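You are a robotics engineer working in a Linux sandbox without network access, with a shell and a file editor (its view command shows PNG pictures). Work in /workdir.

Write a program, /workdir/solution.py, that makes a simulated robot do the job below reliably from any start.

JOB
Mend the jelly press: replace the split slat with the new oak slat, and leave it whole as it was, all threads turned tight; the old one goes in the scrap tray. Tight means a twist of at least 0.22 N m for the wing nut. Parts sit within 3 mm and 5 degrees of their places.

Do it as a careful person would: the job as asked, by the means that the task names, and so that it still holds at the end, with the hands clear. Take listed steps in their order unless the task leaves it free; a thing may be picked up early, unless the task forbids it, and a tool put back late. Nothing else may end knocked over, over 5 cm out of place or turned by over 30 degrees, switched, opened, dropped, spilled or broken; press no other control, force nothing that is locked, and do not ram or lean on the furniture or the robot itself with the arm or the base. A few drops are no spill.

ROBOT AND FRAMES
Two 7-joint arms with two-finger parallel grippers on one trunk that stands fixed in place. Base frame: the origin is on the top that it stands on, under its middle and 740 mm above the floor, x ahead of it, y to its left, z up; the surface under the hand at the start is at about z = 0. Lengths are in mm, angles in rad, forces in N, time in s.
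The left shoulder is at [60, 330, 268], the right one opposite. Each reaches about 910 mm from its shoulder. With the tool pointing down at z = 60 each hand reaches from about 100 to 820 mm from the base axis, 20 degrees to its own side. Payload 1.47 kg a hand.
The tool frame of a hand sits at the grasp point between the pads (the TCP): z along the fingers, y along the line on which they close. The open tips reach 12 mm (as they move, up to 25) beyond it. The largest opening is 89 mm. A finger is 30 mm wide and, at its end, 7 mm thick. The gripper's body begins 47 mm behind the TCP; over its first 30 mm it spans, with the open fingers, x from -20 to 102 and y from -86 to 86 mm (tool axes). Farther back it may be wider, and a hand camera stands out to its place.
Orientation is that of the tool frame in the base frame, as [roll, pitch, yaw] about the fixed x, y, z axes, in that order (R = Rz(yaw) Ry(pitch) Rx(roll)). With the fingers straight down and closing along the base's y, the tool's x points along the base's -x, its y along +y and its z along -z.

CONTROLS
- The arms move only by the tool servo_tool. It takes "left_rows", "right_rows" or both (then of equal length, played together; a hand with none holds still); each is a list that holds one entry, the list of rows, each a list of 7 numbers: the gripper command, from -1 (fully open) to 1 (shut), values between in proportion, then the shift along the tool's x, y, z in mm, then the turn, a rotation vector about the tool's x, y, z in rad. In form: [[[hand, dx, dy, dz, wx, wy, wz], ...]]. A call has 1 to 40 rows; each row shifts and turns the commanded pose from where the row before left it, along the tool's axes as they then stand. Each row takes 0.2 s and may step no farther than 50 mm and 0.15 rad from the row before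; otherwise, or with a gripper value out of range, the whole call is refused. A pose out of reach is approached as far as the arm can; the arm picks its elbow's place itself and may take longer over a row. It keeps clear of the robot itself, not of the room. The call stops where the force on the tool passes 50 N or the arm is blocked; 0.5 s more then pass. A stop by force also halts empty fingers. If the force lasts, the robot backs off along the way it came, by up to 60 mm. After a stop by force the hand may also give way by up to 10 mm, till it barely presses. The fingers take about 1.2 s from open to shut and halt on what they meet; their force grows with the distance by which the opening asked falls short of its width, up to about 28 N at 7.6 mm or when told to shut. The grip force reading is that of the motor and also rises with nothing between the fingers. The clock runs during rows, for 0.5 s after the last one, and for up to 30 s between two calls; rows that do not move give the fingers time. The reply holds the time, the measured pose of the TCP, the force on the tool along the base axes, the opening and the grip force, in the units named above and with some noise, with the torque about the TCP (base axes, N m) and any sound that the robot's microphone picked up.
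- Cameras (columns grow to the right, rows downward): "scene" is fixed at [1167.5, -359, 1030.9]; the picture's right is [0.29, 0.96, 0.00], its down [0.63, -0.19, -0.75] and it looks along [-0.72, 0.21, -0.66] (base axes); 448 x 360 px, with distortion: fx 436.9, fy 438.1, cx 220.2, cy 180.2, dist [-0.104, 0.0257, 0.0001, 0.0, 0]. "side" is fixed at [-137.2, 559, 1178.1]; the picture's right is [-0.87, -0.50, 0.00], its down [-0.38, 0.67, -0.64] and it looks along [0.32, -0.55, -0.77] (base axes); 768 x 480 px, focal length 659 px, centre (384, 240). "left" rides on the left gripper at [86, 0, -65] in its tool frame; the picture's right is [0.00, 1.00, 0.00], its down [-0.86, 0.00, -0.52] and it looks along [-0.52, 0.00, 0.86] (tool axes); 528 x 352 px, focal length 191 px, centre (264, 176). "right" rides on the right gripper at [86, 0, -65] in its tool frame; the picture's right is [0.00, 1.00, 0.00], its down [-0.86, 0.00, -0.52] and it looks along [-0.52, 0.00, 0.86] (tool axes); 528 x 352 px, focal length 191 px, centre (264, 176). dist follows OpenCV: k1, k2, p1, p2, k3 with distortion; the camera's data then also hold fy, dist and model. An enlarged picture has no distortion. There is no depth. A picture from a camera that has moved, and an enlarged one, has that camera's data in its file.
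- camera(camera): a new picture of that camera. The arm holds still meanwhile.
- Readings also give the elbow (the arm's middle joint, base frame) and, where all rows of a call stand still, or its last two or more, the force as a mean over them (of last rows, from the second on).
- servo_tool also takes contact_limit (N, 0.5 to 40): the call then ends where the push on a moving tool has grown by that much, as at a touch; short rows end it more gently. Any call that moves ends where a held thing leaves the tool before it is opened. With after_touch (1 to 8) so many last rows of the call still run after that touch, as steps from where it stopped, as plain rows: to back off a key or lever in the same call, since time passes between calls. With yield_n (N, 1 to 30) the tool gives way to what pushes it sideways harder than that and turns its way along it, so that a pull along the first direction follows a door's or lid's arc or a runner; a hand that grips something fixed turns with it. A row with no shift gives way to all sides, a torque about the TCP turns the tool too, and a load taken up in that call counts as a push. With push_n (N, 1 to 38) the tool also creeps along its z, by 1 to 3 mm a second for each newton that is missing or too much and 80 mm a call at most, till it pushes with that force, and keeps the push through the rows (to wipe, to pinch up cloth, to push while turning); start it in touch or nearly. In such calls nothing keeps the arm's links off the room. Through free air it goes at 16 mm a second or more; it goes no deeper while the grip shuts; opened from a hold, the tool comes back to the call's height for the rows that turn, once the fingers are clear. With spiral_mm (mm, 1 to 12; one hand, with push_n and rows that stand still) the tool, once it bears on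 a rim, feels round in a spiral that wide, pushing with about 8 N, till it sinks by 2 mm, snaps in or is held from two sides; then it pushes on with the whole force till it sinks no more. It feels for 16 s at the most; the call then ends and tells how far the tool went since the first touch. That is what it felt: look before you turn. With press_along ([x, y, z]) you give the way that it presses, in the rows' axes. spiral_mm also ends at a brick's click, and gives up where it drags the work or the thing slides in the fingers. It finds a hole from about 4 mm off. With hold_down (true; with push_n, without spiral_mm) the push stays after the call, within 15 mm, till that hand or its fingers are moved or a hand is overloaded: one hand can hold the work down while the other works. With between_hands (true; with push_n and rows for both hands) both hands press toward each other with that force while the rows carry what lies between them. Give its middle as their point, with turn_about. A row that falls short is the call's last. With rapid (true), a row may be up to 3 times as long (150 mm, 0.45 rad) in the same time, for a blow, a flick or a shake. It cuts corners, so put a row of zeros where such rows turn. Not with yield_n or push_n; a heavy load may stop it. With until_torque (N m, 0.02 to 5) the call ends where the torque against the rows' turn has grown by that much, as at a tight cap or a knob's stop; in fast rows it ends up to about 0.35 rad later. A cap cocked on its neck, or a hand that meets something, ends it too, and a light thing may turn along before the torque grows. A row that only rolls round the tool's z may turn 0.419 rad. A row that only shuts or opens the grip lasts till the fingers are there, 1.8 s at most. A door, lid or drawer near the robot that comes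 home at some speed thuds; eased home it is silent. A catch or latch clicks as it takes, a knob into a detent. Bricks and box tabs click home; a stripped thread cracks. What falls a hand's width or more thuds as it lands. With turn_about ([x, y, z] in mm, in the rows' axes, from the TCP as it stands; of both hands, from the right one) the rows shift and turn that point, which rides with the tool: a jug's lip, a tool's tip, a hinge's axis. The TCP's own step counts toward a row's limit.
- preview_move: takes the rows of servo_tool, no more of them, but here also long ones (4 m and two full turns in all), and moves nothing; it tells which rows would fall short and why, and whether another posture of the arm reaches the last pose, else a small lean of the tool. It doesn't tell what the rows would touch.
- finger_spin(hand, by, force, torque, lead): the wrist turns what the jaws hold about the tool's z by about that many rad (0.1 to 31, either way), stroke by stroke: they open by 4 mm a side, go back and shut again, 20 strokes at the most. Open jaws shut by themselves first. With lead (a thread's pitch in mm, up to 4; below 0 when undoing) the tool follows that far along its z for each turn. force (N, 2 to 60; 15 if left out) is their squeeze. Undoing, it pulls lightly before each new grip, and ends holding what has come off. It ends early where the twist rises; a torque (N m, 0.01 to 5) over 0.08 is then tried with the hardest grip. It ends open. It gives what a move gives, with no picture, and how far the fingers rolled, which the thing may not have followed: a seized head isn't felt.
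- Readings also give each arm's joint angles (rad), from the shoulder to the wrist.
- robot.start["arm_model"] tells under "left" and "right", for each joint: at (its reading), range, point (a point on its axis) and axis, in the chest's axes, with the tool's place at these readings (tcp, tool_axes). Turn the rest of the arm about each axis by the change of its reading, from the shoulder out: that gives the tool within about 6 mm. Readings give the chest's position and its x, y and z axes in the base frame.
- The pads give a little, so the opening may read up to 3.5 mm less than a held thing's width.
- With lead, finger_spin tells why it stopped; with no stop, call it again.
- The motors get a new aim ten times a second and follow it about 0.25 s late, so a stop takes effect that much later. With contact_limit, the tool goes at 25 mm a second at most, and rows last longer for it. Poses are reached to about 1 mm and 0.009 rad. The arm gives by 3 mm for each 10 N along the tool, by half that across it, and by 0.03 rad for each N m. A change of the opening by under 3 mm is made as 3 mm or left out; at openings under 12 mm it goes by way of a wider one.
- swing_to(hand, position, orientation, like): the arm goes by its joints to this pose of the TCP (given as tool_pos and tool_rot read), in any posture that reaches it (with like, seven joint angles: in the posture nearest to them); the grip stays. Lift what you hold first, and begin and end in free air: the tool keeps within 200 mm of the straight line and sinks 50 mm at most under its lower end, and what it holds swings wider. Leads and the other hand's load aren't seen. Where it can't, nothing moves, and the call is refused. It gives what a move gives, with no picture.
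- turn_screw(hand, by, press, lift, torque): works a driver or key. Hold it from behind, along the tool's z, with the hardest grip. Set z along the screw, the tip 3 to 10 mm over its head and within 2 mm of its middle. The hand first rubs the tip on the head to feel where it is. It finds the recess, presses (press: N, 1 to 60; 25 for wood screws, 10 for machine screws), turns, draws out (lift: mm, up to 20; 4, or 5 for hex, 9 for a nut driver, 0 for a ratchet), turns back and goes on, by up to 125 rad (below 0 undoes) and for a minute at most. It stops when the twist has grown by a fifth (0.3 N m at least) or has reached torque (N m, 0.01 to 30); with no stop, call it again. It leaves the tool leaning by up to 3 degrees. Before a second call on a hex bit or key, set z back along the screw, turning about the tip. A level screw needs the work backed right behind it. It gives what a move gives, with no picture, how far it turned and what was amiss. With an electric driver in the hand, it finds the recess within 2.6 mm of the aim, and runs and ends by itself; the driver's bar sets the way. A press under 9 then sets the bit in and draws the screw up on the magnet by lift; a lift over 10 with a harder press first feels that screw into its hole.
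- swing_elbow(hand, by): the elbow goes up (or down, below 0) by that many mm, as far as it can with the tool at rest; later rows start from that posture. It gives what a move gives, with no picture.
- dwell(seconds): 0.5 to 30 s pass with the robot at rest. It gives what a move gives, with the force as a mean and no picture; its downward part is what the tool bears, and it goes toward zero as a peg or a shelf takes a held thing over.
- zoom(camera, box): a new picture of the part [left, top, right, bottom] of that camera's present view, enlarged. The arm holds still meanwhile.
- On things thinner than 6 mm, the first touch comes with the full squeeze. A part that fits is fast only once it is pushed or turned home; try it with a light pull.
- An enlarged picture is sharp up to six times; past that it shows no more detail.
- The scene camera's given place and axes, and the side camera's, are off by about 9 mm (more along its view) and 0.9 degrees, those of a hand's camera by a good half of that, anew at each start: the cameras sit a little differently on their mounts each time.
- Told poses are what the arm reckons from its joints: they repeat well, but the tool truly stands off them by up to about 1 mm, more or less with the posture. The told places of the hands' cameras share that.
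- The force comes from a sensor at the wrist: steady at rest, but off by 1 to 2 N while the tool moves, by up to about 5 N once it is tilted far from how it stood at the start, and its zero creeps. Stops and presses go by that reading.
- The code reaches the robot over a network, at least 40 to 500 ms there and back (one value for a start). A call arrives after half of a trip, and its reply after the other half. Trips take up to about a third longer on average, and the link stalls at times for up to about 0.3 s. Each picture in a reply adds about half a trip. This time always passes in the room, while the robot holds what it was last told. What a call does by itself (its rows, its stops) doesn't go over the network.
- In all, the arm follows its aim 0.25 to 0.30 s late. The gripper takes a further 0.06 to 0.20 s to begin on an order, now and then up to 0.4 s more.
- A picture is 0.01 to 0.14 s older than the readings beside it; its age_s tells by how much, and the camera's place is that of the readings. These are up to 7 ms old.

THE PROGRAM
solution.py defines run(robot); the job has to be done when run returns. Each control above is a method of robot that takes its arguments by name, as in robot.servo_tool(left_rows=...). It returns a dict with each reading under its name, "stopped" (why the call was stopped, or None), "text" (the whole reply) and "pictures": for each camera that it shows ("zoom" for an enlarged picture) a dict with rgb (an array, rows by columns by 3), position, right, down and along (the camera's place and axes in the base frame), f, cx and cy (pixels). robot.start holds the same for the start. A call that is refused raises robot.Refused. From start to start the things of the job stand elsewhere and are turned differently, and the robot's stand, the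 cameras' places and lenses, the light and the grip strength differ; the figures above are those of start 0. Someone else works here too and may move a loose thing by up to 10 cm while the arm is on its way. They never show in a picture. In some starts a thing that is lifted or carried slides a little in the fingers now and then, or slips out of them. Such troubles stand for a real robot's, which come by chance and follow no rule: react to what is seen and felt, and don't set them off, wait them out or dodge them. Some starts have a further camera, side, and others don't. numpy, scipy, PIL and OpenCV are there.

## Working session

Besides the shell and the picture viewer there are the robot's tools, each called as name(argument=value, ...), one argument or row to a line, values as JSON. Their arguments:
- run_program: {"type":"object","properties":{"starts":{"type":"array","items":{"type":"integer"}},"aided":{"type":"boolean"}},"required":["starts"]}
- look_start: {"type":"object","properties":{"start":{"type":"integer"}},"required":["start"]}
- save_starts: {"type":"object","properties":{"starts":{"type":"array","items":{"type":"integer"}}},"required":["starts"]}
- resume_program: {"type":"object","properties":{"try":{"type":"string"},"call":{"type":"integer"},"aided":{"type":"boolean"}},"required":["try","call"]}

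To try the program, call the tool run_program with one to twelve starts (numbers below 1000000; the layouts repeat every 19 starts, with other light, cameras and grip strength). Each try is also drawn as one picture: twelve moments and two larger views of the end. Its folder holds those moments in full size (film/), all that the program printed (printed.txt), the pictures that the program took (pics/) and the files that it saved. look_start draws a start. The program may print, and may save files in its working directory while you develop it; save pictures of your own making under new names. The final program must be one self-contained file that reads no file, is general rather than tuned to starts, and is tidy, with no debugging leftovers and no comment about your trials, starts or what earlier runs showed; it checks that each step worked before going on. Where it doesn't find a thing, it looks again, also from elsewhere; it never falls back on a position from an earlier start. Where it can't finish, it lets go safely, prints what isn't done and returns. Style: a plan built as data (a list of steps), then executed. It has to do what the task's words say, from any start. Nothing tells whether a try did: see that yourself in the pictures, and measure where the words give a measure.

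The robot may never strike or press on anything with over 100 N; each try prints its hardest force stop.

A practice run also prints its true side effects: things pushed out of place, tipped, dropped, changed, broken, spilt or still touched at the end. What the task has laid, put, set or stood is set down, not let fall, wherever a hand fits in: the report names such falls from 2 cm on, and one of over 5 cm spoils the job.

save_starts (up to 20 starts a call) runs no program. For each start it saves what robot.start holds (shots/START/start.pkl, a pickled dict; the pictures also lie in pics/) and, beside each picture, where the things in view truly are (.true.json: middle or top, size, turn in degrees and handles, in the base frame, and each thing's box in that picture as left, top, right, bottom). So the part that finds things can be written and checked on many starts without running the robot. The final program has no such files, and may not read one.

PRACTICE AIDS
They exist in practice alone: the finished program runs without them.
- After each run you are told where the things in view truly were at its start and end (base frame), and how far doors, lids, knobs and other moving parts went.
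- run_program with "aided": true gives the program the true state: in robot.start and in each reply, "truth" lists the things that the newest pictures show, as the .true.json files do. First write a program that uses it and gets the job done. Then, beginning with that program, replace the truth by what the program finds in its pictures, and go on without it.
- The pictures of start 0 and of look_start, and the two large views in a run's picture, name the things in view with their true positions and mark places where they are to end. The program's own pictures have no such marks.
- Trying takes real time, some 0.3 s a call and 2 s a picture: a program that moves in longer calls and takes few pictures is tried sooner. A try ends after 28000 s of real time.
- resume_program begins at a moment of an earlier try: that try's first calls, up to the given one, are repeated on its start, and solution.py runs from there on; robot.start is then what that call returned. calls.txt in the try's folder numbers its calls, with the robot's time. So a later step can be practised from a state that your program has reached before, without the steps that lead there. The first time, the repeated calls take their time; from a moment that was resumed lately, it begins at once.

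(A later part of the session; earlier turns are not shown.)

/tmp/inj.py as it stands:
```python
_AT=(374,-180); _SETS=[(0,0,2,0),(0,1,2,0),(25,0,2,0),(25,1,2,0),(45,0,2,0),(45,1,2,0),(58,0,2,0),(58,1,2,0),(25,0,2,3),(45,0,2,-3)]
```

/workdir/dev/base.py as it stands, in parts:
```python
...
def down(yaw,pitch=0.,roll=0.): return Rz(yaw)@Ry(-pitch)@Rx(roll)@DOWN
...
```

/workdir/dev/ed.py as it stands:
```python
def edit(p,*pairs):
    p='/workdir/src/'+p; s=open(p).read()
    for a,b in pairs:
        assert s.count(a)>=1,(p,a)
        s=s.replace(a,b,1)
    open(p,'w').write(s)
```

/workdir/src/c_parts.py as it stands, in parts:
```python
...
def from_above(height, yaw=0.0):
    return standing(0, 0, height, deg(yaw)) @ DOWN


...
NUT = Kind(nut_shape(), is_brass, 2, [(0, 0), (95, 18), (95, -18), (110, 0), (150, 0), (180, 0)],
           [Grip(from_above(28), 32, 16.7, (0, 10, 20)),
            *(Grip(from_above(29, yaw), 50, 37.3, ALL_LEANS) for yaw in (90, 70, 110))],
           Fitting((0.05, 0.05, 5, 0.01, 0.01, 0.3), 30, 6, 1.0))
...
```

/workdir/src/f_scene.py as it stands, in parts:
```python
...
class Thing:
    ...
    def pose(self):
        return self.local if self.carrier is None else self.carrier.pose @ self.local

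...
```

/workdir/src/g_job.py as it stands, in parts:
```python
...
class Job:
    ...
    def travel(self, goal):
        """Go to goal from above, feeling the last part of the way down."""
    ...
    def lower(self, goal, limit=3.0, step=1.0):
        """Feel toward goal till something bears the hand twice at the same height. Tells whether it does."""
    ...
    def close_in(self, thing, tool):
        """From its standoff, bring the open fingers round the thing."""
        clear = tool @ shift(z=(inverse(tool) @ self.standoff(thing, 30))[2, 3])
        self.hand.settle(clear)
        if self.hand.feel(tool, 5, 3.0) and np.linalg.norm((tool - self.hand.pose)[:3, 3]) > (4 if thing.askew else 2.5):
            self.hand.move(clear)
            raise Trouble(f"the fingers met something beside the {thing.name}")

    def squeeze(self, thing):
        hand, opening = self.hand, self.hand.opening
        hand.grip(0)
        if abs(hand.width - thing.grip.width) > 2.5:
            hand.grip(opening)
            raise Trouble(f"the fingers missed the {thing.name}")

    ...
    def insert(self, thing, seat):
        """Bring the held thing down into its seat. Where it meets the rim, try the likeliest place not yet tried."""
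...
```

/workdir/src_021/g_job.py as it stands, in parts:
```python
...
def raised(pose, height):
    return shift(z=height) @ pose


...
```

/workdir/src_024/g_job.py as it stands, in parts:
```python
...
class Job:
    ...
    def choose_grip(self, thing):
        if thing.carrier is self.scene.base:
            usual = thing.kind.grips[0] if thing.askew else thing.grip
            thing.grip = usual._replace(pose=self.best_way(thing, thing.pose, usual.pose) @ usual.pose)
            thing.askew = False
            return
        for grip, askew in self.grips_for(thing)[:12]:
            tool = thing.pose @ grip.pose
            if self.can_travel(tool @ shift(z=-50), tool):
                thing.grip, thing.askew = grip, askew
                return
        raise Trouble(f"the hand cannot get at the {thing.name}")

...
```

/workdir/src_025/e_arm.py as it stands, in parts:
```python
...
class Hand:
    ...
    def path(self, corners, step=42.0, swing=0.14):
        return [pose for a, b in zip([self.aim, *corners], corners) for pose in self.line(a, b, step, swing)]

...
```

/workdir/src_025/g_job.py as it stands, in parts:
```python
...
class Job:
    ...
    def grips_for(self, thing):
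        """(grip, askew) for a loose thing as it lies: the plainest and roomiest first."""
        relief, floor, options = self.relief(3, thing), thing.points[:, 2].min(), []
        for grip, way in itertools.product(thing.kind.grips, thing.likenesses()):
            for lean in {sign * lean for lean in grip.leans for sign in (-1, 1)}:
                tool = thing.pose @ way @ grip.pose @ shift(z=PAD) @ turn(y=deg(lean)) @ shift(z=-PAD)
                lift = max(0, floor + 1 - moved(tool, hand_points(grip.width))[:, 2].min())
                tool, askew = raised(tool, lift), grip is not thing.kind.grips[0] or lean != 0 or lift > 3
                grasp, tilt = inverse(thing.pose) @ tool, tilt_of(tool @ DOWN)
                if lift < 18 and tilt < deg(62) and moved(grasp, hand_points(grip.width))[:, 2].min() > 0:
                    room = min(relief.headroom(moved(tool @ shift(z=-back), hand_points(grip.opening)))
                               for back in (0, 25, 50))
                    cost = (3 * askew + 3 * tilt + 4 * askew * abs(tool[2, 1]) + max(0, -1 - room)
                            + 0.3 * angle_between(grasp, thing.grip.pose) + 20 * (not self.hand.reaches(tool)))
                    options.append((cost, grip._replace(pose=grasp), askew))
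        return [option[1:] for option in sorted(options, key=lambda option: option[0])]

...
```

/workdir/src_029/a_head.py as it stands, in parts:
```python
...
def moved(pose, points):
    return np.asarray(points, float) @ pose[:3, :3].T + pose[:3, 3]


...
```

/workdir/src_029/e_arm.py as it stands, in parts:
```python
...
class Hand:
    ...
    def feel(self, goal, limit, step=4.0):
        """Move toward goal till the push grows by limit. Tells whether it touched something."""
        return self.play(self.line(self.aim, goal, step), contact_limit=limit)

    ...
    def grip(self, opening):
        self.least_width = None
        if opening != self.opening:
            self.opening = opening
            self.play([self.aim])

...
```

```bash
cd /workdir; head -c 29000 src/g_job.py
```

```text
# ---------------------------------------------------------------- the job

GOOD_FIT = 0.45
TRIES = 8
TIGHT = 0.42
STROKE_OPENING = 46.0


class Job:
    def __init__(self, robot):
        self.robot = robot
        self.hand, self.idle_hand = Hand(robot, "right"), Hand(robot, "left")
        self.eyes = Eyes(robot, self.hand)
        self.scene = Scene()
        self.misses = []

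    @property
    def held(self):
        return next((thing for thing in self.scene.things if thing.carrier is self.hand), None)

    # ------------------------------------------------------------ getting about

    def relief(self, margin, *without):
        return Relief(self.scene, self.scene.apart_from(self.hand, *without), margin)

    def route(self, goal):
        """Poses along a low way to a safe height over goal, above the press and wherever loose things may have got to."""
        scene, hand = self.scene, self.hand
        relief = Relief(scene, scene.apart_from(hand) + [thing.range for thing in scene.loose], 14)
        points = hand_points(round(hand.width))
        if self.held:
            points = np.vstack([points, moved(self.held.local, self.held.kind.shape.skin())])
        way = [hand.aim, *hand.line(hand.aim, goal, 10, 0.045)]
        needed = np.array([pose[2, 3] + max(0, 20 - relief.headroom(moved(pose, points))) for pose in way])
        apart = np.abs(np.arange(len(way))[:, None] - np.arange(len(way)))
        levels = (needed - 10 * np.maximum(apart - 3, 0)).max(1)
        way = [raised(pose, level - pose[2, 3]) for pose, level in zip(way, levels)]
        end = raised(goal, needed[-1] - goal[2, 3])
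        return [*hand.line(hand.aim, way[0]), *way[3:-1:3], way[-1], *hand.line(way[-1], end)]

    def cross(self, goal):
        self.hand.follow(self.route(goal))

    def travel(self, goal):
        """Go to goal from above, feeling the last part of the way down."""
        hand = self.hand
        if span(hand.aim, goal) > 8 or angle_between(hand.aim, goal) > 0.1:
            self.cross(goal)
        if hand.aim[2, 3] <= goal[2, 3] + 1:
            hand.move(goal)
        elif hand.feel(goal, 8, 5.0):
            raise Trouble("something stood in the way")

    def can_travel(self, *poses):
        way = self.route(poses[0])
        for pose in poses:
            way += self.hand.line(way[-1], pose)
        return self.hand.can_follow(way)

    def can_come_in(self, tool):
        return self.can_travel(tool @ shift(z=-60), tool)

    def lower(self, goal, limit=3.0, step=1.0):
        """Feel toward goal till something bears the hand twice at the same height. Tells whether it does."""
        for _ in range(4):
            height = self.hand.pose[2, 3]
            if not self.hand.feel(goal, limit, step):
                return False
            if height - self.hand.pose[2, 3] < 1.0:
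                break
        return True

    def withdraw(self):
        hand = self.hand
        hand.play(hand.line(hand.aim, raised(hand.aim, max(0, 330 - hand.aim[2, 3]))))

    # ------------------------------------------------------------ finding things

    def look_at(self, points, wrist, height=300):
        """A picture of the points from above."""
        self.cross(self.hand.vantage(points.mean(0), height, wrist))
        return self.eyes.picture(points, 20)

    def fit_near(self, thing, pictures, play, reach=12.0):
        """Fit the thing, with what rides on it, near where it is thought to be."""
        shape, others, kind = self.scene.body(thing), self.scene.apart_from(thing), thing.kind
        play = play if kind.looks else (*play[:5], 1e-6)
        fit = best_fit(pictures, shape, [(0, thing.pose)], play, 2.0, others, kind.colour)
        if fit.share < 0.62:
            step, pivot = max(reach / 6, 1.0), shift(*thing.middle)
            ways = turns(moved(inverse(pivot) @ thing.pose, shape.points), step, 1.0 if kind.looks else 0)
            found = scan(pictures, shape, [pivot @ way @ inverse(pivot) @ thing.pose for way in ways],
                         grid(reach, step), step)
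            fit = max(fit, best_fit(pictures, shape, found, play, step, others, kind.colour, 3), key=lambda f: f.share)
        if kind is SLAT and tilt_of(fit.pose) > 1:
            fit = max(fit, refine(pictures, shape, fit.pose @ END_FOR_END, play, others), key=lambda f: f.share)
        return fit

    def spot(self, thing, pictures):
        """Update the thing's pose if the pictures show it about where it was. Tells whether they do."""
        grounded = self.scene.grounded(thing.pose)
        if thing in self.scene.loose and tilt_of(thing.pose) < 0.05 and abs(grounded[2, 3] - thing.pose[2, 3]) < 2.5:
            thing.put(grounded)
        fit = self.fit_near(thing, pictures, thing.play)
        if fit.share >= GOOD_FIT:
            thing.update(fit.pose)
        return fit.share >= GOOD_FIT

    def candidates(self, thing, shape, pictures, places, step, tilt=0, spin=0):
        """(score, pose) for the shape resting that way on the ground within 70 mm of the places."""
        scene, found, rest = self.scene, [], shape.resting(turn(x=deg(tilt)) @ turn(z=deg(spin)))
        ways = turns(moved(rest, shape.points), step, 2 * np.pi if tilt else np.pi * bool(thing.kind.looks))
        taken = cKDTree(np.vstack([np.empty((0, 3)), *(moved(pose, other.skin()) for other, pose in scene.apart_from(thing))]))
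        for place in places:
            origin = np.r_[place[:2], scene.ground(place)]
            spots = origin + grid(70, step)
            spots[:, 2] = scene.ground(spots)
            spots = spots[taken.query(spots + moved(rest, shape.middle))[0] > 7]
            poses = [shift(*origin) @ way @ rest for way in ways]
            found += scan(pictures, shape, poses, spots - origin, step, thing.kind.colour)
        return found

    def search(self, thing, pictures, places, step, shape=None):
        """The best fit of the thing standing upright near the places."""
        shape = shape or self.scene.body(thing)
        found = self.candidates(thing, shape, pictures, places, step)
        return best_fit(pictures, shape, found, ON_LEVEL, step, self.scene.apart_from(thing), thing.kind.colour)

    def search_fallen(self, thing, pictures, places):
        """The best fit of a part that may lie any way near the places, or may have come down on its seat."""
        scene, kind, others = self.scene, thing.kind, self.scene.apart_from(thing)
        step = 2.5 if kind is NUT else 3.5
        groups = [self.candidates(thing, kind.shape, pictures, places, step, *rest) for rest in kind.rests]
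        if thing in scene.seats:
            offsets = np.vstack([grid(24, step) + height * UP for height in np.arange(0, 40, 4)])
            spins = turns(kind.shape.points, step, np.pi if kind is NUT else 0.3 * bool(kind.looks))
            poses = [scene.seat_of(thing) @ shift(*kind.shape.middle) @ turn(*tilt) @ spin @ shift(*-kind.shape.middle)
                     for tilt in grid(0.3, 0.15) for spin in spins]
            groups.append(scan(pictures, kind.shape, poses, offsets, step, kind.colour))
        found = [find for group in groups for find in distinct(group, kind.shape, step, 5)]
        fit = best_fit(pictures, kind.shape, found, FREE, step, others, kind.colour, 25)
        upright = refine(pictures, kind.shape, scene.grounded(fit.pose), NEARLY_LEVEL, others, (4, 2.5, 1.5, 0.8, 0.5))
        return upright if tilt_of(fit.pose) < 0.15 and upright.share > 0.8 * fit.share > 0 else fit

    def sightings(self, thing, everywhere):
        """Fits of the thing where it was, then round about, then all over the table."""
        scene, last = self.scene, thing.middle
        yield self.fit_near(thing, [self.look_at(thing.points, 0.0)], thing.play)
        areas = sorted(moved(scene.board.pose, grid(BOARD_HALF + 50, 250)), key=lambda area: np.linalg.norm(area - last))
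        for round_, area in enumerate([last, last, *areas * everywhere]):
            places, corners = (np.c_[area[:2] + oblong(half, half), np.full(4, BOARD_TOP)] for half in (60, 120))
            pictures = [self.look_at(corners, wrist) for wrist in ((-1.6, 1.5) if round_ % 2 else (0.0, -2.6))]
            if thing.kind.grips:
                yield self.search_fallen(thing, pictures, places)
            else:
                yield self.search(thing, pictures, places, 3 if thing is scene.holder else 6)

    def find(self, thing, everywhere=True):
        """Look for the thing, and tell whether it was found."""
        scene = self.scene
        for fit in self.sightings(thing, everywhere):
            if fit.share > GOOD_FIT and fit.weakest > (0.25 if thing is scene.split_slat else 0.37) and fit.count > 80:
                scene.settle(thing, fit.pose)
                return True
        return False

    def require(self, thing):
        if not self.find(thing):
            raise Lost(f"the {thing.name} was not found")

    def review(self, thing):
        """After a mishap, back off and see anew where everything is."""
        scene = self.scene
        if not self.held:
            self.hand.grip(thing.grip.opening)
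        self.withdraw()
        if thing.carrier is None:
            self.require(thing)
        self.require(scene.base)
        if thing.carrier is scene.base:
            self.require(thing)
        for other in scene.loose:
            if other is not thing:
                self.find(other, everywhere=False)

    def overview(self, round_):
        """Two pictures that cover the table, taken from other places in each round."""
        pictures = []
        for place in ([(300, 80), (300, -260)], [(380, -120), (300, 200)], [(240, -60), (380, -380)])[round_]:
            self.withdraw()
            self.hand.move(self.hand.vantage(place, 430, (-2.4, 2.4, 0.0)[round_]))
            pictures.append(self.eyes.picture())
        return pictures

    def survey(self):
        """Find the board and the press, and calibrate the camera on the press."""
        scene = self.scene
        self.idle_hand.move(pointing((260, 520, 450), 0))
        self.hand.grip(FULL_OPENING)
        for round_ in range(3):
            pictures = self.overview(round_)
            self.find_board(pictures)
            press = self.search(scene.base, pictures, moved(scene.board.pose, grid(BOARD_HALF - 20, 130)), 10)
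            if press.count:
                scene.base.put(standing(*press.pose[:3, 3], wrap(yaw_of(press.pose) + np.pi / 2, np.pi) - np.pi / 2))
                if self.calibrate(pictures) and self.find_board(pictures):
                    return
            scene.base.put(None)
        raise Trouble("the press was not found")

    def find_board(self, pictures):
        """Take over the board's likeliest pose. Tells whether the pictures bear it out."""
        ways = [standing(320, -30, 0, -np.pi / 2) @ way for way in turns(BOARD.shape.points, 12, np.pi / 2)]
        found = scan(pictures, BOARD.shape, ways, grid((150, 220), 12), 12)
        fit = best_fit(pictures, BOARD.shape, found, ON_LEVEL, 12, self.scene.apart_from())
        self.scene.board.put(fit.pose)
        return fit.share > GOOD_FIT

    def calibrate(self, overview):
        """Find the camera's true mount from views of the press all round. Tells whether they agree."""
        base = self.scene.base
        press, pictures, fits = self.scene.body(base), [], []
        poses = [base.pose @ way for way in turns(press.points, 3, 0.4)]
        offsets = np.vstack([grid(45, 3) + height * UP for height in np.arange(-30, 31, 4)])
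        for wrist in (-2.35, -0.8, 0.8, 2.35):
            view = [self.look_at(moved(base.pose, press.points), wrist, 320)]
            fit = best_fit(view, press, scan(view, press, poses, offsets, 3), FREE, 3, tries=3)
            pictures += view
            fits.append(refine(view, press, fit.pose, FREE, (), (4, 3, 2, 1)).pose)
        guess, mount = reconcile(pictures, fits, press.skin(30), base.pose)
        for picture in pictures + overview:
            picture.camera = picture.told @ mount
        (pose,), mount = adjust(pictures + overview, [(press, guess)], [(20, 20, 1e-3, 0.005, 0.005, 0.3)],
                                (4, 4, 3, 2, 1.5, 1, 0.7, 0.5), calibrate=True)
        agree = min(judge([picture], press, pose).share for picture in pictures) > GOOD_FIT
        if agree:
            self.eyes.mount = mount
            base.put(pose)
        return agree

    def find_tray(self):
        scene = self.scene
        for round_ in (1, 0, 2):
            fit = self.search(scene.tray, self.overview(round_), moved(scene.board.pose, grid(BOARD_HALF + 110, 130)), 8)
            if fit.share > GOOD_FIT:
                return scene.tray.put(fit.pose)
        raise Trouble("the scrap tray was not found")

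    def find_new_slat(self):
        """The new slat stands in a holder somewhere on the board."""
        scene = self.scene
        both = Shape.joined(SLAT_SHAPE, [(HOLDER.shape, np.eye(4))])
        for wrist, along in itertools.product((2.2, -1.9, 0.8, -0.6), (170, -170)):
            places = moved(scene.board.pose, grid((130, 70), 130) + [along, 0, 0])
            picture = self.look_at(np.concatenate([places + offset for offset in grid(50, 50)]), wrist, 330)
            fit = self.search(scene.new_slat, [picture], places, 3, both)
            if fit.share > 0.52 and fit.count > 100:
                scene.new_slat.put(fit.pose)
                return scene.holder.put(fit.pose)
        raise Trouble("the new slat was not found")

    def find_split_slat(self):
        """The split slat is the grey one among the oak ones."""
        scene = self.scene
        for wrist in (-2.0, 1.0, -0.5, 2.5):
            picture = self.look_at(np.concatenate([slat.points for slat in scene.slats]), wrist, 290)
            if not self.spot(scene.base, [picture]):
                self.require(scene.base)
                continue
            colours = [picture.colours(picture.surface(SLAT_SHAPE, slat.pose, scene.apart_from(slat)))
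                       for slat in scene.slats]
            warmth = [np.median(rgb[:, 0] - rgb[:, 2]) if len(rgb) else np.inf for rgb in colours]
            greyest, second = np.argsort(warmth)[:2]
            if warmth[greyest] < 0.6 * warmth[second]:
                slat = scene.slats.pop(greyest)
                scene.things.remove(slat)
                scene.seats[scene.new_slat] = scene.seats[scene.split_slat] = scene.seats.pop(slat)
                return scene.split_slat.put(slat.pose, scene.base)
        raise Trouble("no slat looked split")

    # ------------------------------------------------------------ taking things

    def best_way(self, thing, pose, grasp):
        """The least turn that leaves the thing, at pose in the press, looking the same and gives the hand room."""
        relief, points = self.relief(4, thing), hand_points(thing.grip.opening)

        def cost(way):
            tool = pose @ way @ grasp
            return (np.linalg.norm(rotvec(way)) + 50 * (not self.hand.reaches(tool))
                    + max(0, 280 - self.idle_hand.distance(tool @ shift(z=-300))) / 20
                    + max(0, -relief.headroom(moved(tool, points[points[:, 2] < -30]))))

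        ways = sorted(thing.likenesses(), key=cost)
        return next((way for way in ways[:12] if self.can_come_in(pose @ way @ grasp)), ways[0])

    def makeshift(self, thing, grip, lean):
        """The grip leaned so as to stand the thing up or, where that takes too great a turn, to lay it on its side."""
        shape, tilted = thing.kind.shape, leaned(grip, lean)
        if abs(lean) < 90:
            return tilted._replace(then=thing.kind.grips[0])
        rest = shape.resting(DOWN @ inverse(leaned(grip, 90 * np.sign(lean)).pose))
        return tilted._replace(rest=rest, then=leaned(grip, 45 * np.sign(lean)))

    def grips_for(self, thing):
        """Grips for a loose thing as it lies: the plainest and roomiest first."""
        relief, floor, options = self.relief(3, thing), thing.points[:, 2].min(), []
        for plain, way in itertools.product(thing.kind.grips, thing.likenesses()):
            fingers = hand_points(plain.width)
            for lean in {sign * lean for lean in plain.leans for sign in (-1, 1)}:
                grip = self.makeshift(thing, plain._replace(pose=way @ plain.pose), lean)
                # The fingers have to stay above the ground now, and also when they stand the thing up.
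                rise = max(0, 1 - moved(grip.pose, fingers)[:, 2].min()) * (abs(lean) < 90)
                tool = thing.pose @ raised(grip.pose, rise)
                lift = max(0, floor + 1.5 - moved(tool, fingers)[:, 2].min())
                tool, tilt = raised(tool, lift), tilt_of(tool @ DOWN)
                if rise < 9 and lift < 18 and tilt < deg(62):
                    usual = plain is thing.kind.grips[0] and lean == 0 and lift < 3.5
                    grip = grip._replace(pose=inverse(thing.pose) @ tool, then=None if usual else grip.then)
                    room = min(relief.headroom(moved(tool @ shift(z=-back), hand_points(grip.opening)))
                               for back in (0, 25, 50))
                    tried = sum(span(tool, other) < 15 and angle_between(tool, other) < 0.5 for other in self.misses)
                    cost = (tilt + 2 * abs(deg(lean)) + (not usual) * (3 + 4 * abs(tool[2, 1])) + 3 * (abs(lean) >= 90)
                            + 0.3 * angle_between(grip.pose, thing.grip.pose)
                            + max(0, -1 - room) + 4 * tried + 20 * (not self.hand.reaches(tool)))
                    options.append((cost, grip))
        return [grip for _, grip in sorted(options, key=lambda option: option[0])]

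    def choose_grip(self, thing):
        if thing.carrier is self.scene.base:
            usual = thing.kind.grips[0] if thing.askew else thing.grip
            thing.grip = usual._replace(pose=self.best_way(thing, thing.pose, usual.pose) @ usual.pose)
            return
        grip = next((grip for grip in self.grips_for(thing)[:16] if self.can_come_in(thing.pose @ grip.pose)), None)
        if grip is None:
            raise Trouble(f"the hand cannot get at the {thing.name}")
        thing.grip = grip

    def standoff(self, thing, height):
        """The pose on the way in to the chosen grip from which the tool is so high over the thing."""
        tool = thing.pose @ thing.grip.pose
        return tool @ shift(z=-max(thing.points[:, 2].max() + height - tool[2, 3], height / 2))

    def locate(self, thing):
        """Bring the open hand over the thing and see exactly how it stands."""
        for _ in range(3):
            self.choose_grip(thing)
            self.hand.grip(thing.grip.opening)
            self.travel(self.standoff(thing, 50))
            expected = thing.pose
            if not self.spot(thing, [self.eyes.picture(thing.points)]):
                break
            if span(expected, thing.pose) < 4 and angle_between(expected, thing.pose) < 0.5:
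                return
        raise Trouble(f"the {thing.name} was not where it had been")

    def close_in(self, thing, tool):
        """From its standoff, bring the open fingers round the thing."""
        clear = tool @ shift(z=(inverse(tool) @ self.standoff(thing, 30))[2, 3])
        self.hand.settle(clear)
        if self.hand.feel(tool, 5, 3.0) and np.linalg.norm((tool - self.hand.pose)[:3, 3]) > (4 if thing.askew else 2.5):
            self.hand.move(clear)
            raise Trouble(f"the fingers met something beside the {thing.name}")

    def squeeze(self, thing):
        hand, opening = self.hand, self.hand.opening
        hand.grip(0)
        if abs(hand.width - thing.grip.width) > 2.5:
            hand.grip(opening)
            raise Trouble(f"the fingers missed the {thing.name}")

    def hold(self, thing):
        """The thing rides with the hand from now on; the pads have centred it between them."""
        thing.put(thing.pose, self.hand)
        thing.local = shift(y=-moved(thing.local @ thing.grip.pose, PAD * UP)[1]) @ thing.local
        self.hand.least_width = 2.0

    def take(self, thing):
        carrier = thing.carrier
        self.locate(thing)
        self.close_in(thing, thing.pose @ thing.grip.pose)
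        self.squeeze(thing)
        self.hold(thing)
        for _ in range(3):
            if not self.hand.feel(raised(self.hand.aim, 28), 15):
                return
        self.release(thing, carrier)
        raise Trouble(f"the {thing.name} would not come out")

    def fetch(self, thing):
        """Get the thing into the hand by its usual grip. A makeshift grip only serves to put it in the open."""
        for _ in range(4):
            if self.held is thing:
                self.park(thing)
            if thing.kind is NUT and thing.carrier is self.scene.base:
                self.unscrew(thing)
            else:
                self.take(thing)
            if not thing.askew:
                return
        raise Trouble(f"there was no good grip on the {thing.name}")

    def measure_held(self, thing, picture=None):
        """See how the thing sits in the fingers now: it may have slid or swung in them."""
        picture = picture or self.eyes.picture(thing.points, 25 if thing.askew else 15)
        shape, slides = thing.kind.shape, np.outer(np.arange(-16, 4), UP)
        poses, play = [thing.pose], thing.kind.fitting.play
        if thing.askew:
            pads = self.hand.pose @ shift(z=PAD)
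            poses = [pads @ turn(y=swing) @ inverse(pads) @ thing.pose for swing in np.linspace(-0.8, 0.8, 41)]
            play = (2, 2, 3, 0.1, 0.1, 0.1)
        if thing.kind is NUT:
            poses = [pose @ way for pose in poses for way in turns(shape.points, 1.5, 0.9)]
        found = [(1, thing.pose), *scan([picture], shape, poses, slides, 1.3)]
        fit = best_fit([picture], shape, found, play, 1.5, self.scene.apart_from(thing), tries=4)
        if fit.share >= GOOD_FIT:
            thing.put(fit.pose, self.hand)

    def release(self, thing, carrier=None):
        hand = self.hand
        thing.put(thing.pose, carrier)
        hand.grip(hand.width + 6)
        hand.grip(thing.grip.opening)
        hand.move(hand.aim @ shift(z=-30), 10)
        hand.move(raised(hand.aim, 20))

    # ------------------------------------------------------------ putting things down

    def room_to_keep(self, thing):
        """Points that later steps need clear of the thing: the ways to tray and new slat, the bigger parts' places."""
        scene, slat = self.scene, self.scene.new_slat
        if slat not in scene.loose:
            return np.empty((0, 3))
        tools = [*self.tray_poses()[:1], *(slat.pose @ grip.pose for grip in self.grips_for(slat)[:1])]
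        room = [moved(raised(tool, height), hand_points(24)) for tool in tools for height in (0, 60)]
        parts = [scene.yoke, scene.collar, scene.hoop] if thing.kind is NUT else []
        for part in parts:
            self.choose_grip(part)
            part.put(next(self.parking_places(part), part.pose))
            room += [part.points, moved(part.pose @ part.grip.pose, hand_points(part.grip.opening))]
        for part in parts:
            part.put(scene.seat_of(part), scene.base)
        return np.vstack([np.empty((0, 3)), *room])

    def at_ease(self, tool, farthest):
        """Whether the arm gets to this pose near the ground with room to spare."""
        hand = self.hand
        return (hand.reaches(tool, 250, farthest) and hand.reaches(tool @ shift(z=-280), 200, farthest + 10)
                and abs(hand.wrist_angle(tool)) < 2.5 and tool[0, 3] > 150 and self.idle_hand.distance(tool) > 210)

    def parking_places(self, thing):
        """Poses on the board or beside it where thing and hand have room and the ground is flat: the nearest first."""
        scene, hand, rest = self.scene, self.hand, thing.grip.rest
        others, outline = scene.apart_from(hand, thing), moved(rest, thing.kind.shape.skin(200))
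        grips = [thing.grip, thing.grip.then] if thing.askew else [thing.grip]
        room = np.vstack([outline, *(moved(rest @ grip.pose, hand_points(grip.opening)) for grip in grips)])
        foot = np.linalg.norm(outline[outline[:, 2] < 3, :2], axis=1).max()
        places = moved(scene.board.pose, grid(BOARD_HALF + 190 - foot, 12))
        places[:, 2] = scene.ground(places)
        places = places[(np.abs(scene.beyond_board(places)) > foot + 10) & (places[:, 0] > 150)]
        cost = np.linalg.norm(places[:, :2] - thing.pose[:2, 3], axis=1) + 40 * (scene.beyond_board(places) > 0)
        yaw = split_yaw(thing.pose @ thing.grip.pose)[0] - split_yaw(rest @ thing.grip.pose)[0]
        options = sorted((cost[k] + 13 * abs(j), k, j) for k in range(len(places)) for j in range(-6, 6))
        kept, offered = cKDTree(self.room_to_keep(thing)), []
        for margin, farthest, gap in ((20, 600, 25), (14, 640, 22), (8, 655, 15), (6, 665, -1)):
            relief = Relief(scene, others, margin)
            open_ground = relief.under(places) <= places[:, 2] + 1
            for _, k, j in options:
                if not open_ground[k]:
                    continue
                pose = standing(*places[k], yaw + j * np.pi / 6)
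                if (all(self.at_ease(pose @ rest @ grip.pose, farthest) for grip in grips)
                        and relief.admits(moved(pose, room), pose[2, 3])
                        and kept.query(moved(pose, outline))[0].min() > gap
                        and all(span(pose, other) > 40 or angle_between(pose, other) > 1 for other in offered)):
                    offered.append(pose)
                    yield pose

    def park(self, thing):
        """Put the held thing down on free ground."""
        rest, places = thing.grip.rest, itertools.islice(self.parking_places(thing), 20)
        place = next((place for place in places if self.can_travel(place @ rest @ inverse(thing.local))), None)
        if place is None:
            raise Trouble(f"there is no room for the {thing.name}")
        self.cross(place @ rest @ inverse(thing.local))
        self.measure_held(thing)
        pose = place @ turn(z=yaw_of(inverse(place) @ thing.pose @ inverse(rest))) @ rest
        tool = pose @ inverse(thing.local)
        self.travel(raised(tool, 12))
        if not self.lower(raised(tool, -6), step=1.5):
            raise Trouble(f"nothing bore the {thing.name}")
        self.release(thing)
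        thing.put(pose)
        if not self.spot(thing, [self.eyes.picture(thing.points)]):
            raise Trouble(f"the {thing.name} did not stay where it was put")

    def tray_poses(self):
        """Tool poses that lay a slat, held by its top, into the tray: the best first."""
        tray, relief = self.scene.tray, self.relief(10, self.scene.tray, self.scene.split_slat)
        options = []
        for angle in np.arange(24) * np.pi / 12:
            slat = tray.pose @ turn(z=angle) @ shift(-35, 0, TRAY_FLOOR + 10) @ turn(y=deg(68))
            tool = slat @ SLAT.grips[0].pose
            heading = np.arctan2(tool[1, 2], tool[0, 2]) - self.hand.bearing(tool)
            room = relief.headroom(moved(tool, hand_points(24)))
            options.append((abs(wrap(heading - 0.7)) + abs(np.sin(angle)) + max(0, 4 - room), tool))
        return [tool for cost, tool in sorted(options, key=lambda option: option[0]) if cost < 6]

    def scrap(self, slat):
        """Lay the held slat in the tray."""
        scene, hand = self.scene, self.hand
        if not self.spot(scene.tray, [self.look_at(scene.tray.points, -1.2, 230)]):
            self.require(scene.tray)
        self.measure_held(slat)
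        slide = inverse(slat.local @ slat.grip.pose)[2, 3]
        tools = (tool @ shift(z=slide) for tool in self.tray_poses())
        tool = next((tool for tool in tools if self.can_travel(raised(tool, -10))), None)
        if tool is None:
            raise Trouble("the hand cannot get into the tray")
        self.travel(raised(tool, 15))
        if not self.lower(raised(tool, -12)):
            raise Trouble("the tray's floor was not felt")
        slat.put(slat.pose)
        hand.grip(13)
        hand.grip(24)
        hand.move(raised(hand.aim, 140), 20)
        fit = self.search_fallen(slat, [self.look_at(scene.tray.points, wrist, 200) for wrist in (-1.2, 0.4)],
                                 [scene.tray.pose[:3, 3]])
        if fit.share > 0.3:
            scene.settle(slat, fit.pose)
        if slat.carrier is not scene.tray:
            raise Trouble(f"the {slat.name} was not seen in the tray")

    # ------------------------------------------------------------ putting things in their seats

    def aim_at(self, thing, seat):
        """From just above the seat, measure where the press stands and how the thing is held."""
        scene, base = self.scene, self.scene.base
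        if not self.spot(base, [self.eyes.picture(base.points)]):
            raise Trouble("the press was not where it had been")
      
```

```bash
cd /workdir; tail -c +29001 src/g_job.py
```

```text
  picture = self.eyes.picture(np.vstack([thing.points, moved(base.pose @ seat, 5 * UP)]), 15)
        self.measure_held(thing, picture)
        if thing.kind is NUT:
            stud = BASE.shape.around(seat[:3, 3], 12)
            others = [*scene.apart_from(base), (YOKE.shape, scene.yoke.pose)]
            fit = refine([picture], stud, base.pose, (2, 2, 0.3, 1e-5, 1e-5, 1e-5), others)
            if fit.share >= GOOD_FIT:
                base.put(fit.pose)

    def insert(self, thing, seat):
        """Bring the held thing down into its seat. Where it meets the rim, try the likeliest place not yet tried."""
        base, hand, (_, hover, depth, slack) = self.scene.base, self.hand, thing.kind.fitting
        seat = seat @ self.best_way(thing, base.pose @ seat, inverse(thing.local))

        def tool(height, offset=(0, 0, 0)):
            return base.pose @ seat @ shift(*offset) @ shift(z=height) @ inverse(thing.local)

        def place():
            return (inverse(base.pose @ seat) @ thing.pose)[:3, 3]

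        self.travel(tool(hover))
        self.aim_at(thing, seat)
        hand.trim(1.0)
        hand.move(tool(hover - 2))
        if hand.feel(tool(depth + 4), 4, 3.0):
            self.measure_held(thing)
        offsets = grid(4 * slack, slack / 3)
        covers = np.exp(-(np.linalg.norm(offsets - offsets[:, None], axis=2) / slack) ** 4)
        chance = 1 / (1 + (np.linalg.norm(offsets, axis=1) / slack) ** 2) ** 2
        for attempt in range(20):
            offset = offsets[np.argmax(covers @ chance)]
            hand.trim(0.5)
            hand.move(tool(depth + 3, offset))
            self.lower(tool(-4, offset))
            if place()[2] > 1.5 and (attempt % 3 == 1 or abs(place()[2] - depth) > 1.5):
                self.measure_held(thing)
            if 1.5 < place()[2] < depth - 2:
                self.lower(tool(-4, offset), 8)
            if place()[2] < 1.5:
                return self.release(thing, base)
            chance *= 1 - 0.85 * np.exp(-(np.linalg.norm((offsets - place())[:, :2], axis=1) / slack) ** 4)
        hand.move(tool(hover))
        raise Trouble(f"the {thing.name} would not go into its place")

    def check_seated(self, thing, picture):
        seat = self.scene.seat_of(thing)
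        thing.put(seat @ turn(z=yaw_of(inverse(seat) @ thing.pose)), self.scene.base)
        fit = self.fit_near(thing, [picture], IN_SEAT, 3)
        miss = inverse(thing.pose) @ fit.pose
        if fit.share < GOOD_FIT or np.linalg.norm(miss[:3, 3]) > 2.8 or tilt_of(miss) > deg(4):
            raise Trouble(f"the {thing.name} does not sit in its place")
        thing.put(thing.pose @ turn(z=yaw_of(miss)), self.scene.base)

    def refit(self, thing):
        self.insert(thing, self.scene.seats[thing])
        self.check_seated(thing, self.eyes.picture(thing.points))

    # ------------------------------------------------------------ the wing nuts

    def start_strokes(self, nut, way):
        """Bring the fingers round the nut so that the wrist has room for half a turn that way (1 undoes)."""
        hand = self.hand
        self.locate(nut)
        hand.grip(STROKE_OPENING)
        tool = nut.pose @ nut.grip.pose
        middle = wrap(hand.wrist_angle(tool) - way * np.pi / 2, np.pi)
        wrist = np.clip(middle, np.pi / 2 - WRIST_LIMIT, WRIST_LIMIT - np.pi / 2) + way * np.pi / 2
        tool = tool @ turn(z=wrist - hand.wrist_angle(tool))
        hand.roll(hand.wrist_angle(hand.aim) - wrist)
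        self.close_in(nut, tool)
        return tool

    def stroke_back(self, tool):
        hand = self.hand
        hand.grip(STROKE_OPENING)
        hand.follow(hand.rolled(hand.wrist + wrap(hand.wrist_angle(hand.aim) - hand.wrist) - hand.wrist_angle(tool)))
        hand.settle(tool, 1.0)

    def unscrew(self, nut):
        """Turn the nut back by half turns till it comes away at a light pull."""
        hand, base = self.hand, self.scene.base
        tool = self.start_strokes(nut, 1)
        for _ in range(24):
            self.squeeze(nut)
            if hand.roll(np.pi, THREAD_PITCH / 2):
                raise Trouble(f"the {nut.name} would not turn")
            tool = raised(tool, THREAD_PITCH / 2)
            nut.put(raised(nut.pose, THREAD_PITCH / 2), base)
            if nut.local[2, 3] > self.scene.seats[nut][2, 3] + THREAD_LENGTH - 2:
                end = hand.aim
                if not hand.feel(raised(end, 4), 3, 1.0):
                    nut.put(hand.pose @ inverse(nut.grip.pose))
                    self.hold(nut)
                    return hand.move(raised(hand.aim, 12), 6)
                hand.move(end)
            self.stroke_back(tool)
        raise Trouble(f"the {nut.name} did not come off")

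    def screw_on(self, nut):
        """Set the held nut on its stud and turn it down till it is tight."""
        stud = self.scene.seat_of(nut)
        tool = pointing(stud[:3, 3], self.hand.bearing(stud) - np.pi / 2)
        self.insert(nut, self.scene.seats[nut] @ standing(0, 0, THREAD_LENGTH, yaw_of(tool @ nut.local) - yaw_of(stud)))
        self.tighten(nut)
        self.check_seated(nut, self.eyes.picture(nut.points))

    def tighten(self, nut):
        hand, base, seat = self.hand, self.scene.base, self.scene.seats[nut]
        tool = self.start_strokes(nut, -1)
        for _ in range(24):
            zero = hand.twist
            self.squeeze(nut)
            if hand.roll(-np.pi, -THREAD_PITCH / 2, 0.25, until_torque=0.15):
                firm = 0
                while firm < 2 and hand.wrist < WRIST_LIMIT + 0.08 and not hand.roll(-0.05):
                    firm += hand.twist - zero > TIGHT
                if firm == 2:
                    nut.put(nut.pose @ turn(z=yaw_of(hand.pose @ DOWN) - yaw_of(nut.pose) + deg(20)), base)
                    hand.grip(STROKE_OPENING)
                    return hand.move(raised(hand.aim, 50), 10)
            sink = np.clip(nut.local[2, 3] - seat[2, 3], 0, THREAD_PITCH / 2)
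            tool = raised(tool, -sink)
            nut.put(raised(nut.pose, -sink), base)
            self.stroke_back(tool)
        raise Trouble(f"the {nut.name} did not come tight")

    # ------------------------------------------------------------ steps

    def bring(self, thing, deliver):
        """Fetch the thing and deliver it. Where something goes wrong, look round and start over."""
        scene = self.scene
        for attempt in range(TRIES):
            try:
                if attempt:
                    self.review(thing)
                if thing.carrier is not scene.tray:
                    self.fetch(thing)
                    deliver(thing)
                return
            except (Trouble, self.robot.Refused) as trouble:
                print(f"{thing.name}: {trouble}")
                self.misses.append(thing.pose @ thing.grip.pose)
                if isinstance(trouble, Dropped):
                    thing.put(scene.grounded(thing.pose))
        raise Trouble(f"the {thing.name} could not be brought")

    def inspect(self):
        """Look the mended press over."""
        scene = self.scene
        picture = self.look_at(scene.base.points, -1.0, 320)
        if not self.spot(scene.base, [picture]):
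            raise Trouble("the press does not look whole")

    def finish(self):
        """Set down whatever is still held, and take the hand clear."""
        hand, thing = self.hand, self.held
        with contextlib.suppress(Trouble, self.robot.Refused):
            if thing:
                self.park(thing)
        with contextlib.suppress(Trouble, self.robot.Refused):
            if hand.least_width:
                self.lower(raised(hand.aim, -hand.aim[2, 3]), 5, 5.0)
        hand.grip(max(hand.opening, hand.width + 20 * (hand.opening == 0)))
        self.withdraw()


def plan(job):
    """The steps, each as its name, an action and what that acts on."""
    scene = job.scene
    first, second = scene.nuts
    return [
        ("find the press", job.survey),
        ("find the scrap tray", job.find_tray),
        ("find the new slat", job.find_new_slat),
        ("take off the first wing nut", job.bring, first, job.park),
        ("take off the second wing nut", job.bring, second, job.park),
        ("take off the yoke", job.bring, scene.yoke, job.park),
        ("take off the collar", job.bring, scene.collar, job.park),
        ("take off the hoop", job.bring, scene.hoop, job.park),
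        ("find the split slat", job.find_split_slat),
        ("lay the split slat in the scrap tray", job.bring, scene.split_slat, job.scrap),
        ("put in the new slat", job.bring, scene.new_slat, job.refit),
        ("put the hoop back", job.bring, scene.hoop, job.refit),
        ("put the collar back", job.bring, scene.collar, job.refit),
        ("put the yoke back", job.bring, scene.yoke, job.refit),
        ("screw the second wing nut on tight", job.bring, second, job.screw_on),
        ("screw the first wing nut on tight", job.bring, first, job.screw_on),
        ("look the press over", job.inspect),
    ]


def run(robot):
    job = Job(robot)
    steps = plan(job)
    for index, (name, action, *arguments) in enumerate(steps):
        try:
            action(*arguments)
        except (Trouble, Lost, robot.Refused) as trouble:
            print(f"Stopped: {trouble}. Not done: " + "; ".join(step[0] for step in steps[index:]))
            break
    job.finish()
```

```bash
cd /workdir; cat dev/h_drop.py; cat dev/z_debug.py; cat build.sh; cat dev/ed.py
```

```text
_plan0=_plan
def _plan(job):
    sc=job.scene; steps=_plan0(job); rng=np.random.default_rng(int(np.asarray(job.robot.start['pictures']['right']['rgb'],float).sum()))
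    what=_WHAT[int(rng.integers(len(_WHAT)))]; th={'nut':sc.nuts[1],'slat':sc.new_slat,'yoke':sc.yoke,'collar':sc.collar,'hoop':sc.hoop}[what]
    LOG('HARNESS',what)
    pre={'nut':steps[:3]+steps[4:5],'slat':steps[:3],'yoke':steps[:6],'collar':steps[:7],'hoop':steps[:8]}[what]
    def trial():
        todo=[1]
        def deliver(t):
            if todo and not t.askew:
                todo.pop(); h=job.hand
                P=[p for p in itertools.islice(job.parking_places(t),120) if 200<p[0,3]<420 and -330<p[1,3]<120] or [t.pose]
                p=P[int(rng.integers(len(P)))]; a=rng.uniform(0,6.28)
                tool=raised(p,rng.uniform(*_H))@inverse(t.local); tool=shift(*tool[:3,3])@turn(_TILT*np.cos(a),_TILT*np.sin(a),0)@shift(*-tool[:3,3])@tool
                job.travel(tool); h.reply=job.robot.servo_tool(right_rows=[[[-.6]+[0]*6]]); LOG('INJECT drop',t.name,_pp(t.pose)); h.play([h.aim])
            job.park(t)
        job.bring(th,deliver); LOG('RECOVERED')
    return pre+[('trial %d'%k,trial) for k in range(_TRIALS)]


# ---- development hooks
import time as _time, pickle as _pickle, sys as _sys
np.set_printoptions(precision=2,suppress=True,linewidth=250)
_log=open('log.txt','w'); _N=[0]; _J=[None]
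def LOG(*a):
    _log.write('%4d '%_N[0]+' '.join(map(str,a))+'\n'); _log.flush()
def _pp(T): return '%s y%.2f t%.2f'%(T[:3,3],np.degrees(yaw_of(T)),np.degrees(tilt_of(T)))
class _Robot:
    def __init__(s,r): s._r=r; s.start=r.start; s.Refused=r.Refused; s.truth=r.start.get('truth')
    def __getattr__(s,n):
        f=getattr(s._r,n)
        def call(**k):
            _N[0]+=1; r=f(**k)
            if r.get('truth'): s.truth=r['truth']
            if n=='servo_tool' and 'right_rows' in k:
                o={a:b for a,b in k.items() if 'rows' not in a}; rows=k['right_rows'][0]
                extra=[l for l in r['text'].split('\n') if not l.startswith(('stopped','left_','right_','chest','clock','left joints','right joints','head'))]
                LOG('   t%.0f'%r['clock'],'n%d'%len(rows),'g%.2f'%rows[0][0],np.array(r['right_tool_pos']),'J7 %.2f'%r['right_joint angles'][6],'F',r['right_wrist_force'],'Tz',r['right_ft_torque'][2],'w',r['right_grip_width'],o or '',(r['stopped'] or '')[:90],extra or '')
            elif n=='preview_move': LOG('   preview',r['text'][:200])
            return r
        return call
def _draw(pictures,shape,pose,others,tag):
    for i,p in enumerate(pictures[:2]):
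        im=np.clip(p.rgb,0,255).astype(np.uint8).copy(); idx=p.outline(shape,pose,others,700)
        if len(idx):
            pts,px,nr=p.trace(shape,pose,idx); w=p.edges_near(px,nr,max(.4*p.scale_at(pts.mean(0)),1))[1]
            for q,ww in zip(px,w): cv2.circle(im,tuple(np.round(q*16).astype(int)),12,(0,255,0) if ww else (0,200,255),-1,cv2.LINE_AA,4)
        cv2.putText(im,'%d %s'%(_N[0],tag),(3,15),0,.5,(255,255,0),1)
        cv2.imwrite('fit_%04d_%d.jpg'%(_N[0],i),im[...,::-1])
_best_fit=best_fit
def best_fit(pictures,shape,found,play,step,others=(),colour=None,tries=6):
    t0=_time.time(); f=_best_fit(pictures,shape,found,play,step,others,colour,tries)
    fr=_sys._getframe(1); th=fr.f_locals.get('thing'); tag='%s %s %.2f/%.2f'%(fr.f_code.co_name,th.name if th else '',f.share,f.weakest)
    d=f.pose[:3,3]-th.pose[:3,3] if th and th.local is not None else ''
    if fr.f_code.co_name=='search_fallen':
        for t in _J[0].robot.truth or ():
            if 'centre' in t and t['name'].split()[-1]==th.name.split()[-1] and (t['name']!='oak slat' or t['centre'][2]!=68): LOG('      NOW',t['name'],t['centre'],t['yaw'],t['tilt'])
        LOG('      mid',moved(f.pose,th.kind.shape.middle))
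    LOG('FIT',tag,f.count,'col %.2f'%colour_share(pictures,shape,f.pose,colour,others)[0] if colour and f.count else '',_pp(f.pose),'d',d,'%.1fs'%(_time.time()-t0))
    if f.count: _draw(pictures,shape,f.pose,others,tag)
    return f
import copyreg as _cr, io as _io, base64 as _b64
_KINDS={k:v for k,v in globals().items() if isinstance(v,Kind)}
class _P(_pickle.Pickler):
    def persistent_id(s,o):
        if isinstance(o,_Robot): return 'robot'
        if isinstance(o,Kind): return next(k for k,v in _KINDS.items() if v is o)
        if isinstance(o,type) and o.__name__ in globals() and globals()[o.__name__] is o: return 'C:'+o.__name__
class _U(_pickle.Unpickler):
    def persistent_load(s,p): return s.robot if p=='robot' else globals()[p[2:]] if p[:2]=='C:' else _KINDS[p]
_RESUME=None
_plan=plan
def plan(job):
    _J[0]=job; out=[]; first=0
    if _RESUME:
        u=_U(_io.BytesIO(_b64.b64decode(_RESUME))); u.robot=job.robot; first,n,d,nuts=u.load(); view=job.eyes.view
        job.__dict__.update(d); job.eyes.view=view; job.hand.reply=job.robot.start; _N[0]+=n
    for i,(name,action,*args) in enumerate(_plan(job)):
        def step(*a,i=i,name=name,action=action):
            LOG('=== STEP',i,name); _STEP[0]=i; _SEED[0]=int(abs(job.robot.start['right_tool_pos'][0])*1000+job.robot.start['pictures']['right']['rgb'].sum()%1000)
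            view,r1,r2=job.eyes.view,job.hand.reply,job.idle_hand.reply; job.eyes.view=job.hand.reply=job.idle_hand.reply=None
            with open('state_%02d_call%d.pkl'%(i,_N[0]),'wb') as f: _P(f).dump((i,_N[0],job.__dict__,None))
            job.eyes.view,job.hand.reply,job.idle_hand.reply=view,r1,r2
            action(*a)
            for t in job.robot.truth or ():
                if 'centre' in t and (t['name']!='oak slat' or t['tilt']):
                    key=(t['name'],tuple(t['centre']),t['yaw'],t['tilt'])
                    if key not in _SEEN: _SEEN.add(key); LOG('      TRUE',*key)
        if i>=first: out.append((name,step,*args))
    return out
_SEEN=set()
_run=run
def run(robot):
    r=_Robot(robot)
    if _RESUME:
        a=r.dwell(seconds=0.5); r.start=dict(a); r.start['pictures']=r.camera(camera='right')['pictures']
    try: _run(r)
    except Exception:
        import traceback; LOG(traceback.format_exc()); raise
    LOG('=== END')

_DROPS={}; _SHIFTS={}; _STEP=[None]; _SEED=[0]
_bring=Job.bring
def bring(self,thing,deliver):
    sh=_SHIFTS.pop(_STEP[0],None)
    if sh:
        th=getattr(self.scene,sh[0]) if sh[0] else thing; rng=np.random.default_rng(_SEED[0]+_STEP[0]); a=rng.uniform(0,6.28)
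        th.put(self.scene.grounded(shift(*(sh[1]*np.array([np.cos(a),np.sin(a)])))@th.pose@turn(z=rng.uniform(-.3,.3)))); LOG('INJECT belief shift',th.name,_pp(th.pose))
    return _bring(self,thing,deliver)
Job.bring=bring
_cross=Job.cross
def cross(self,goal):
    h=self.hand
    if self.held and _STEP[0] in _DROPS and span(h.aim,goal)>40:
        fr=_DROPS.pop(_STEP[0]); poses=self.route(goal)
        if fr is None: fr=np.random.default_rng(_SEED[0]+_STEP[0]+_N[0]).uniform(.1,1.)
        k=min(len(poses),max(1,int(round(fr*len(poses))))); rows=h.rows(h.aim,poses[:k+1])[:38]
        rows[-1][0]=rows[-2][0]=-.4; rows.append([-.4]+[0]*6)
        h.reply=self.robot.servo_tool(right_rows=[rows]); h.aim=h.pose; LOG('INJECT drop',self.held.name,_pp(self.held.pose))
        h.play([h.aim])
    return _cross(self,goal)
Job.cross=cross
_print=print
def print(*a): LOG('PRINT',*a); _print(*a)
#!/bin/bash
cd /workdir; cat src/[a-y]_*.py "$@" > solution.py; python -c "import solution"
def edit(p,*pairs):
    p='/workdir/src/'+p; s=open(p).read()
    for a,b in pairs:
        assert s.count(a)>=1,(p,a)
        s=s.replace(a,b,1)
    open(p,'w').write(s)
```

```bash
cd /workdir; python - <<'E'
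import sys; sys.path.insert(0,'dev')
from ed import edit
edit('c_parts.py',("from_above(29, yaw)","from_above(27.5, yaw)"))
edit('g_job.py',("""                # The fingers have to stay above the ground now, and also when they stand the thing up.
                rise = max(0, 1 - moved(grip.pose, fingers)[:, 2].min()) * (abs(lean) < 90)
                tool = thing.pose @ raised(grip.pose, rise)
""","""                tool = thing.pose @ grip.pose
"""),("if rise < 9 and lift < 18","if lift < 18"),
("""        self.close_in(thing, thing.pose @ thing.grip.pose)
        self.squeeze(thing)
""","""        self.close_in(thing, thing.pose @ thing.grip.pose)
        if thing.kind is NUT and abs(thing.pose[2, 2]) < 0.6:
            # A nut on its side has one wing on the ground, so the fingertips have to go right down.
            self.hand.grip(thing.grip.width + 6)
            self.hand.feel(raised(self.hand.aim, -6), 2, 0.7)
        self.squeeze(thing)
"""),
("""        self.travel(raised(tool, 12))
        if not self.lower(raised(tool, -6), step=1.5):""","""        self.travel(raised(tool, 12 + 6 * thing.askew))
        if not self.lower(raised(tool, -6), step=1.5):"""))
E
echo "_WHAT=['nut']; _H=(30,60); _TILT=.55; _TRIALS=4" > /tmp/inj.py; ./build.sh dev/z_debug.py dev/h_drop.py /tmp/inj.py
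```

```text
(no output)
```

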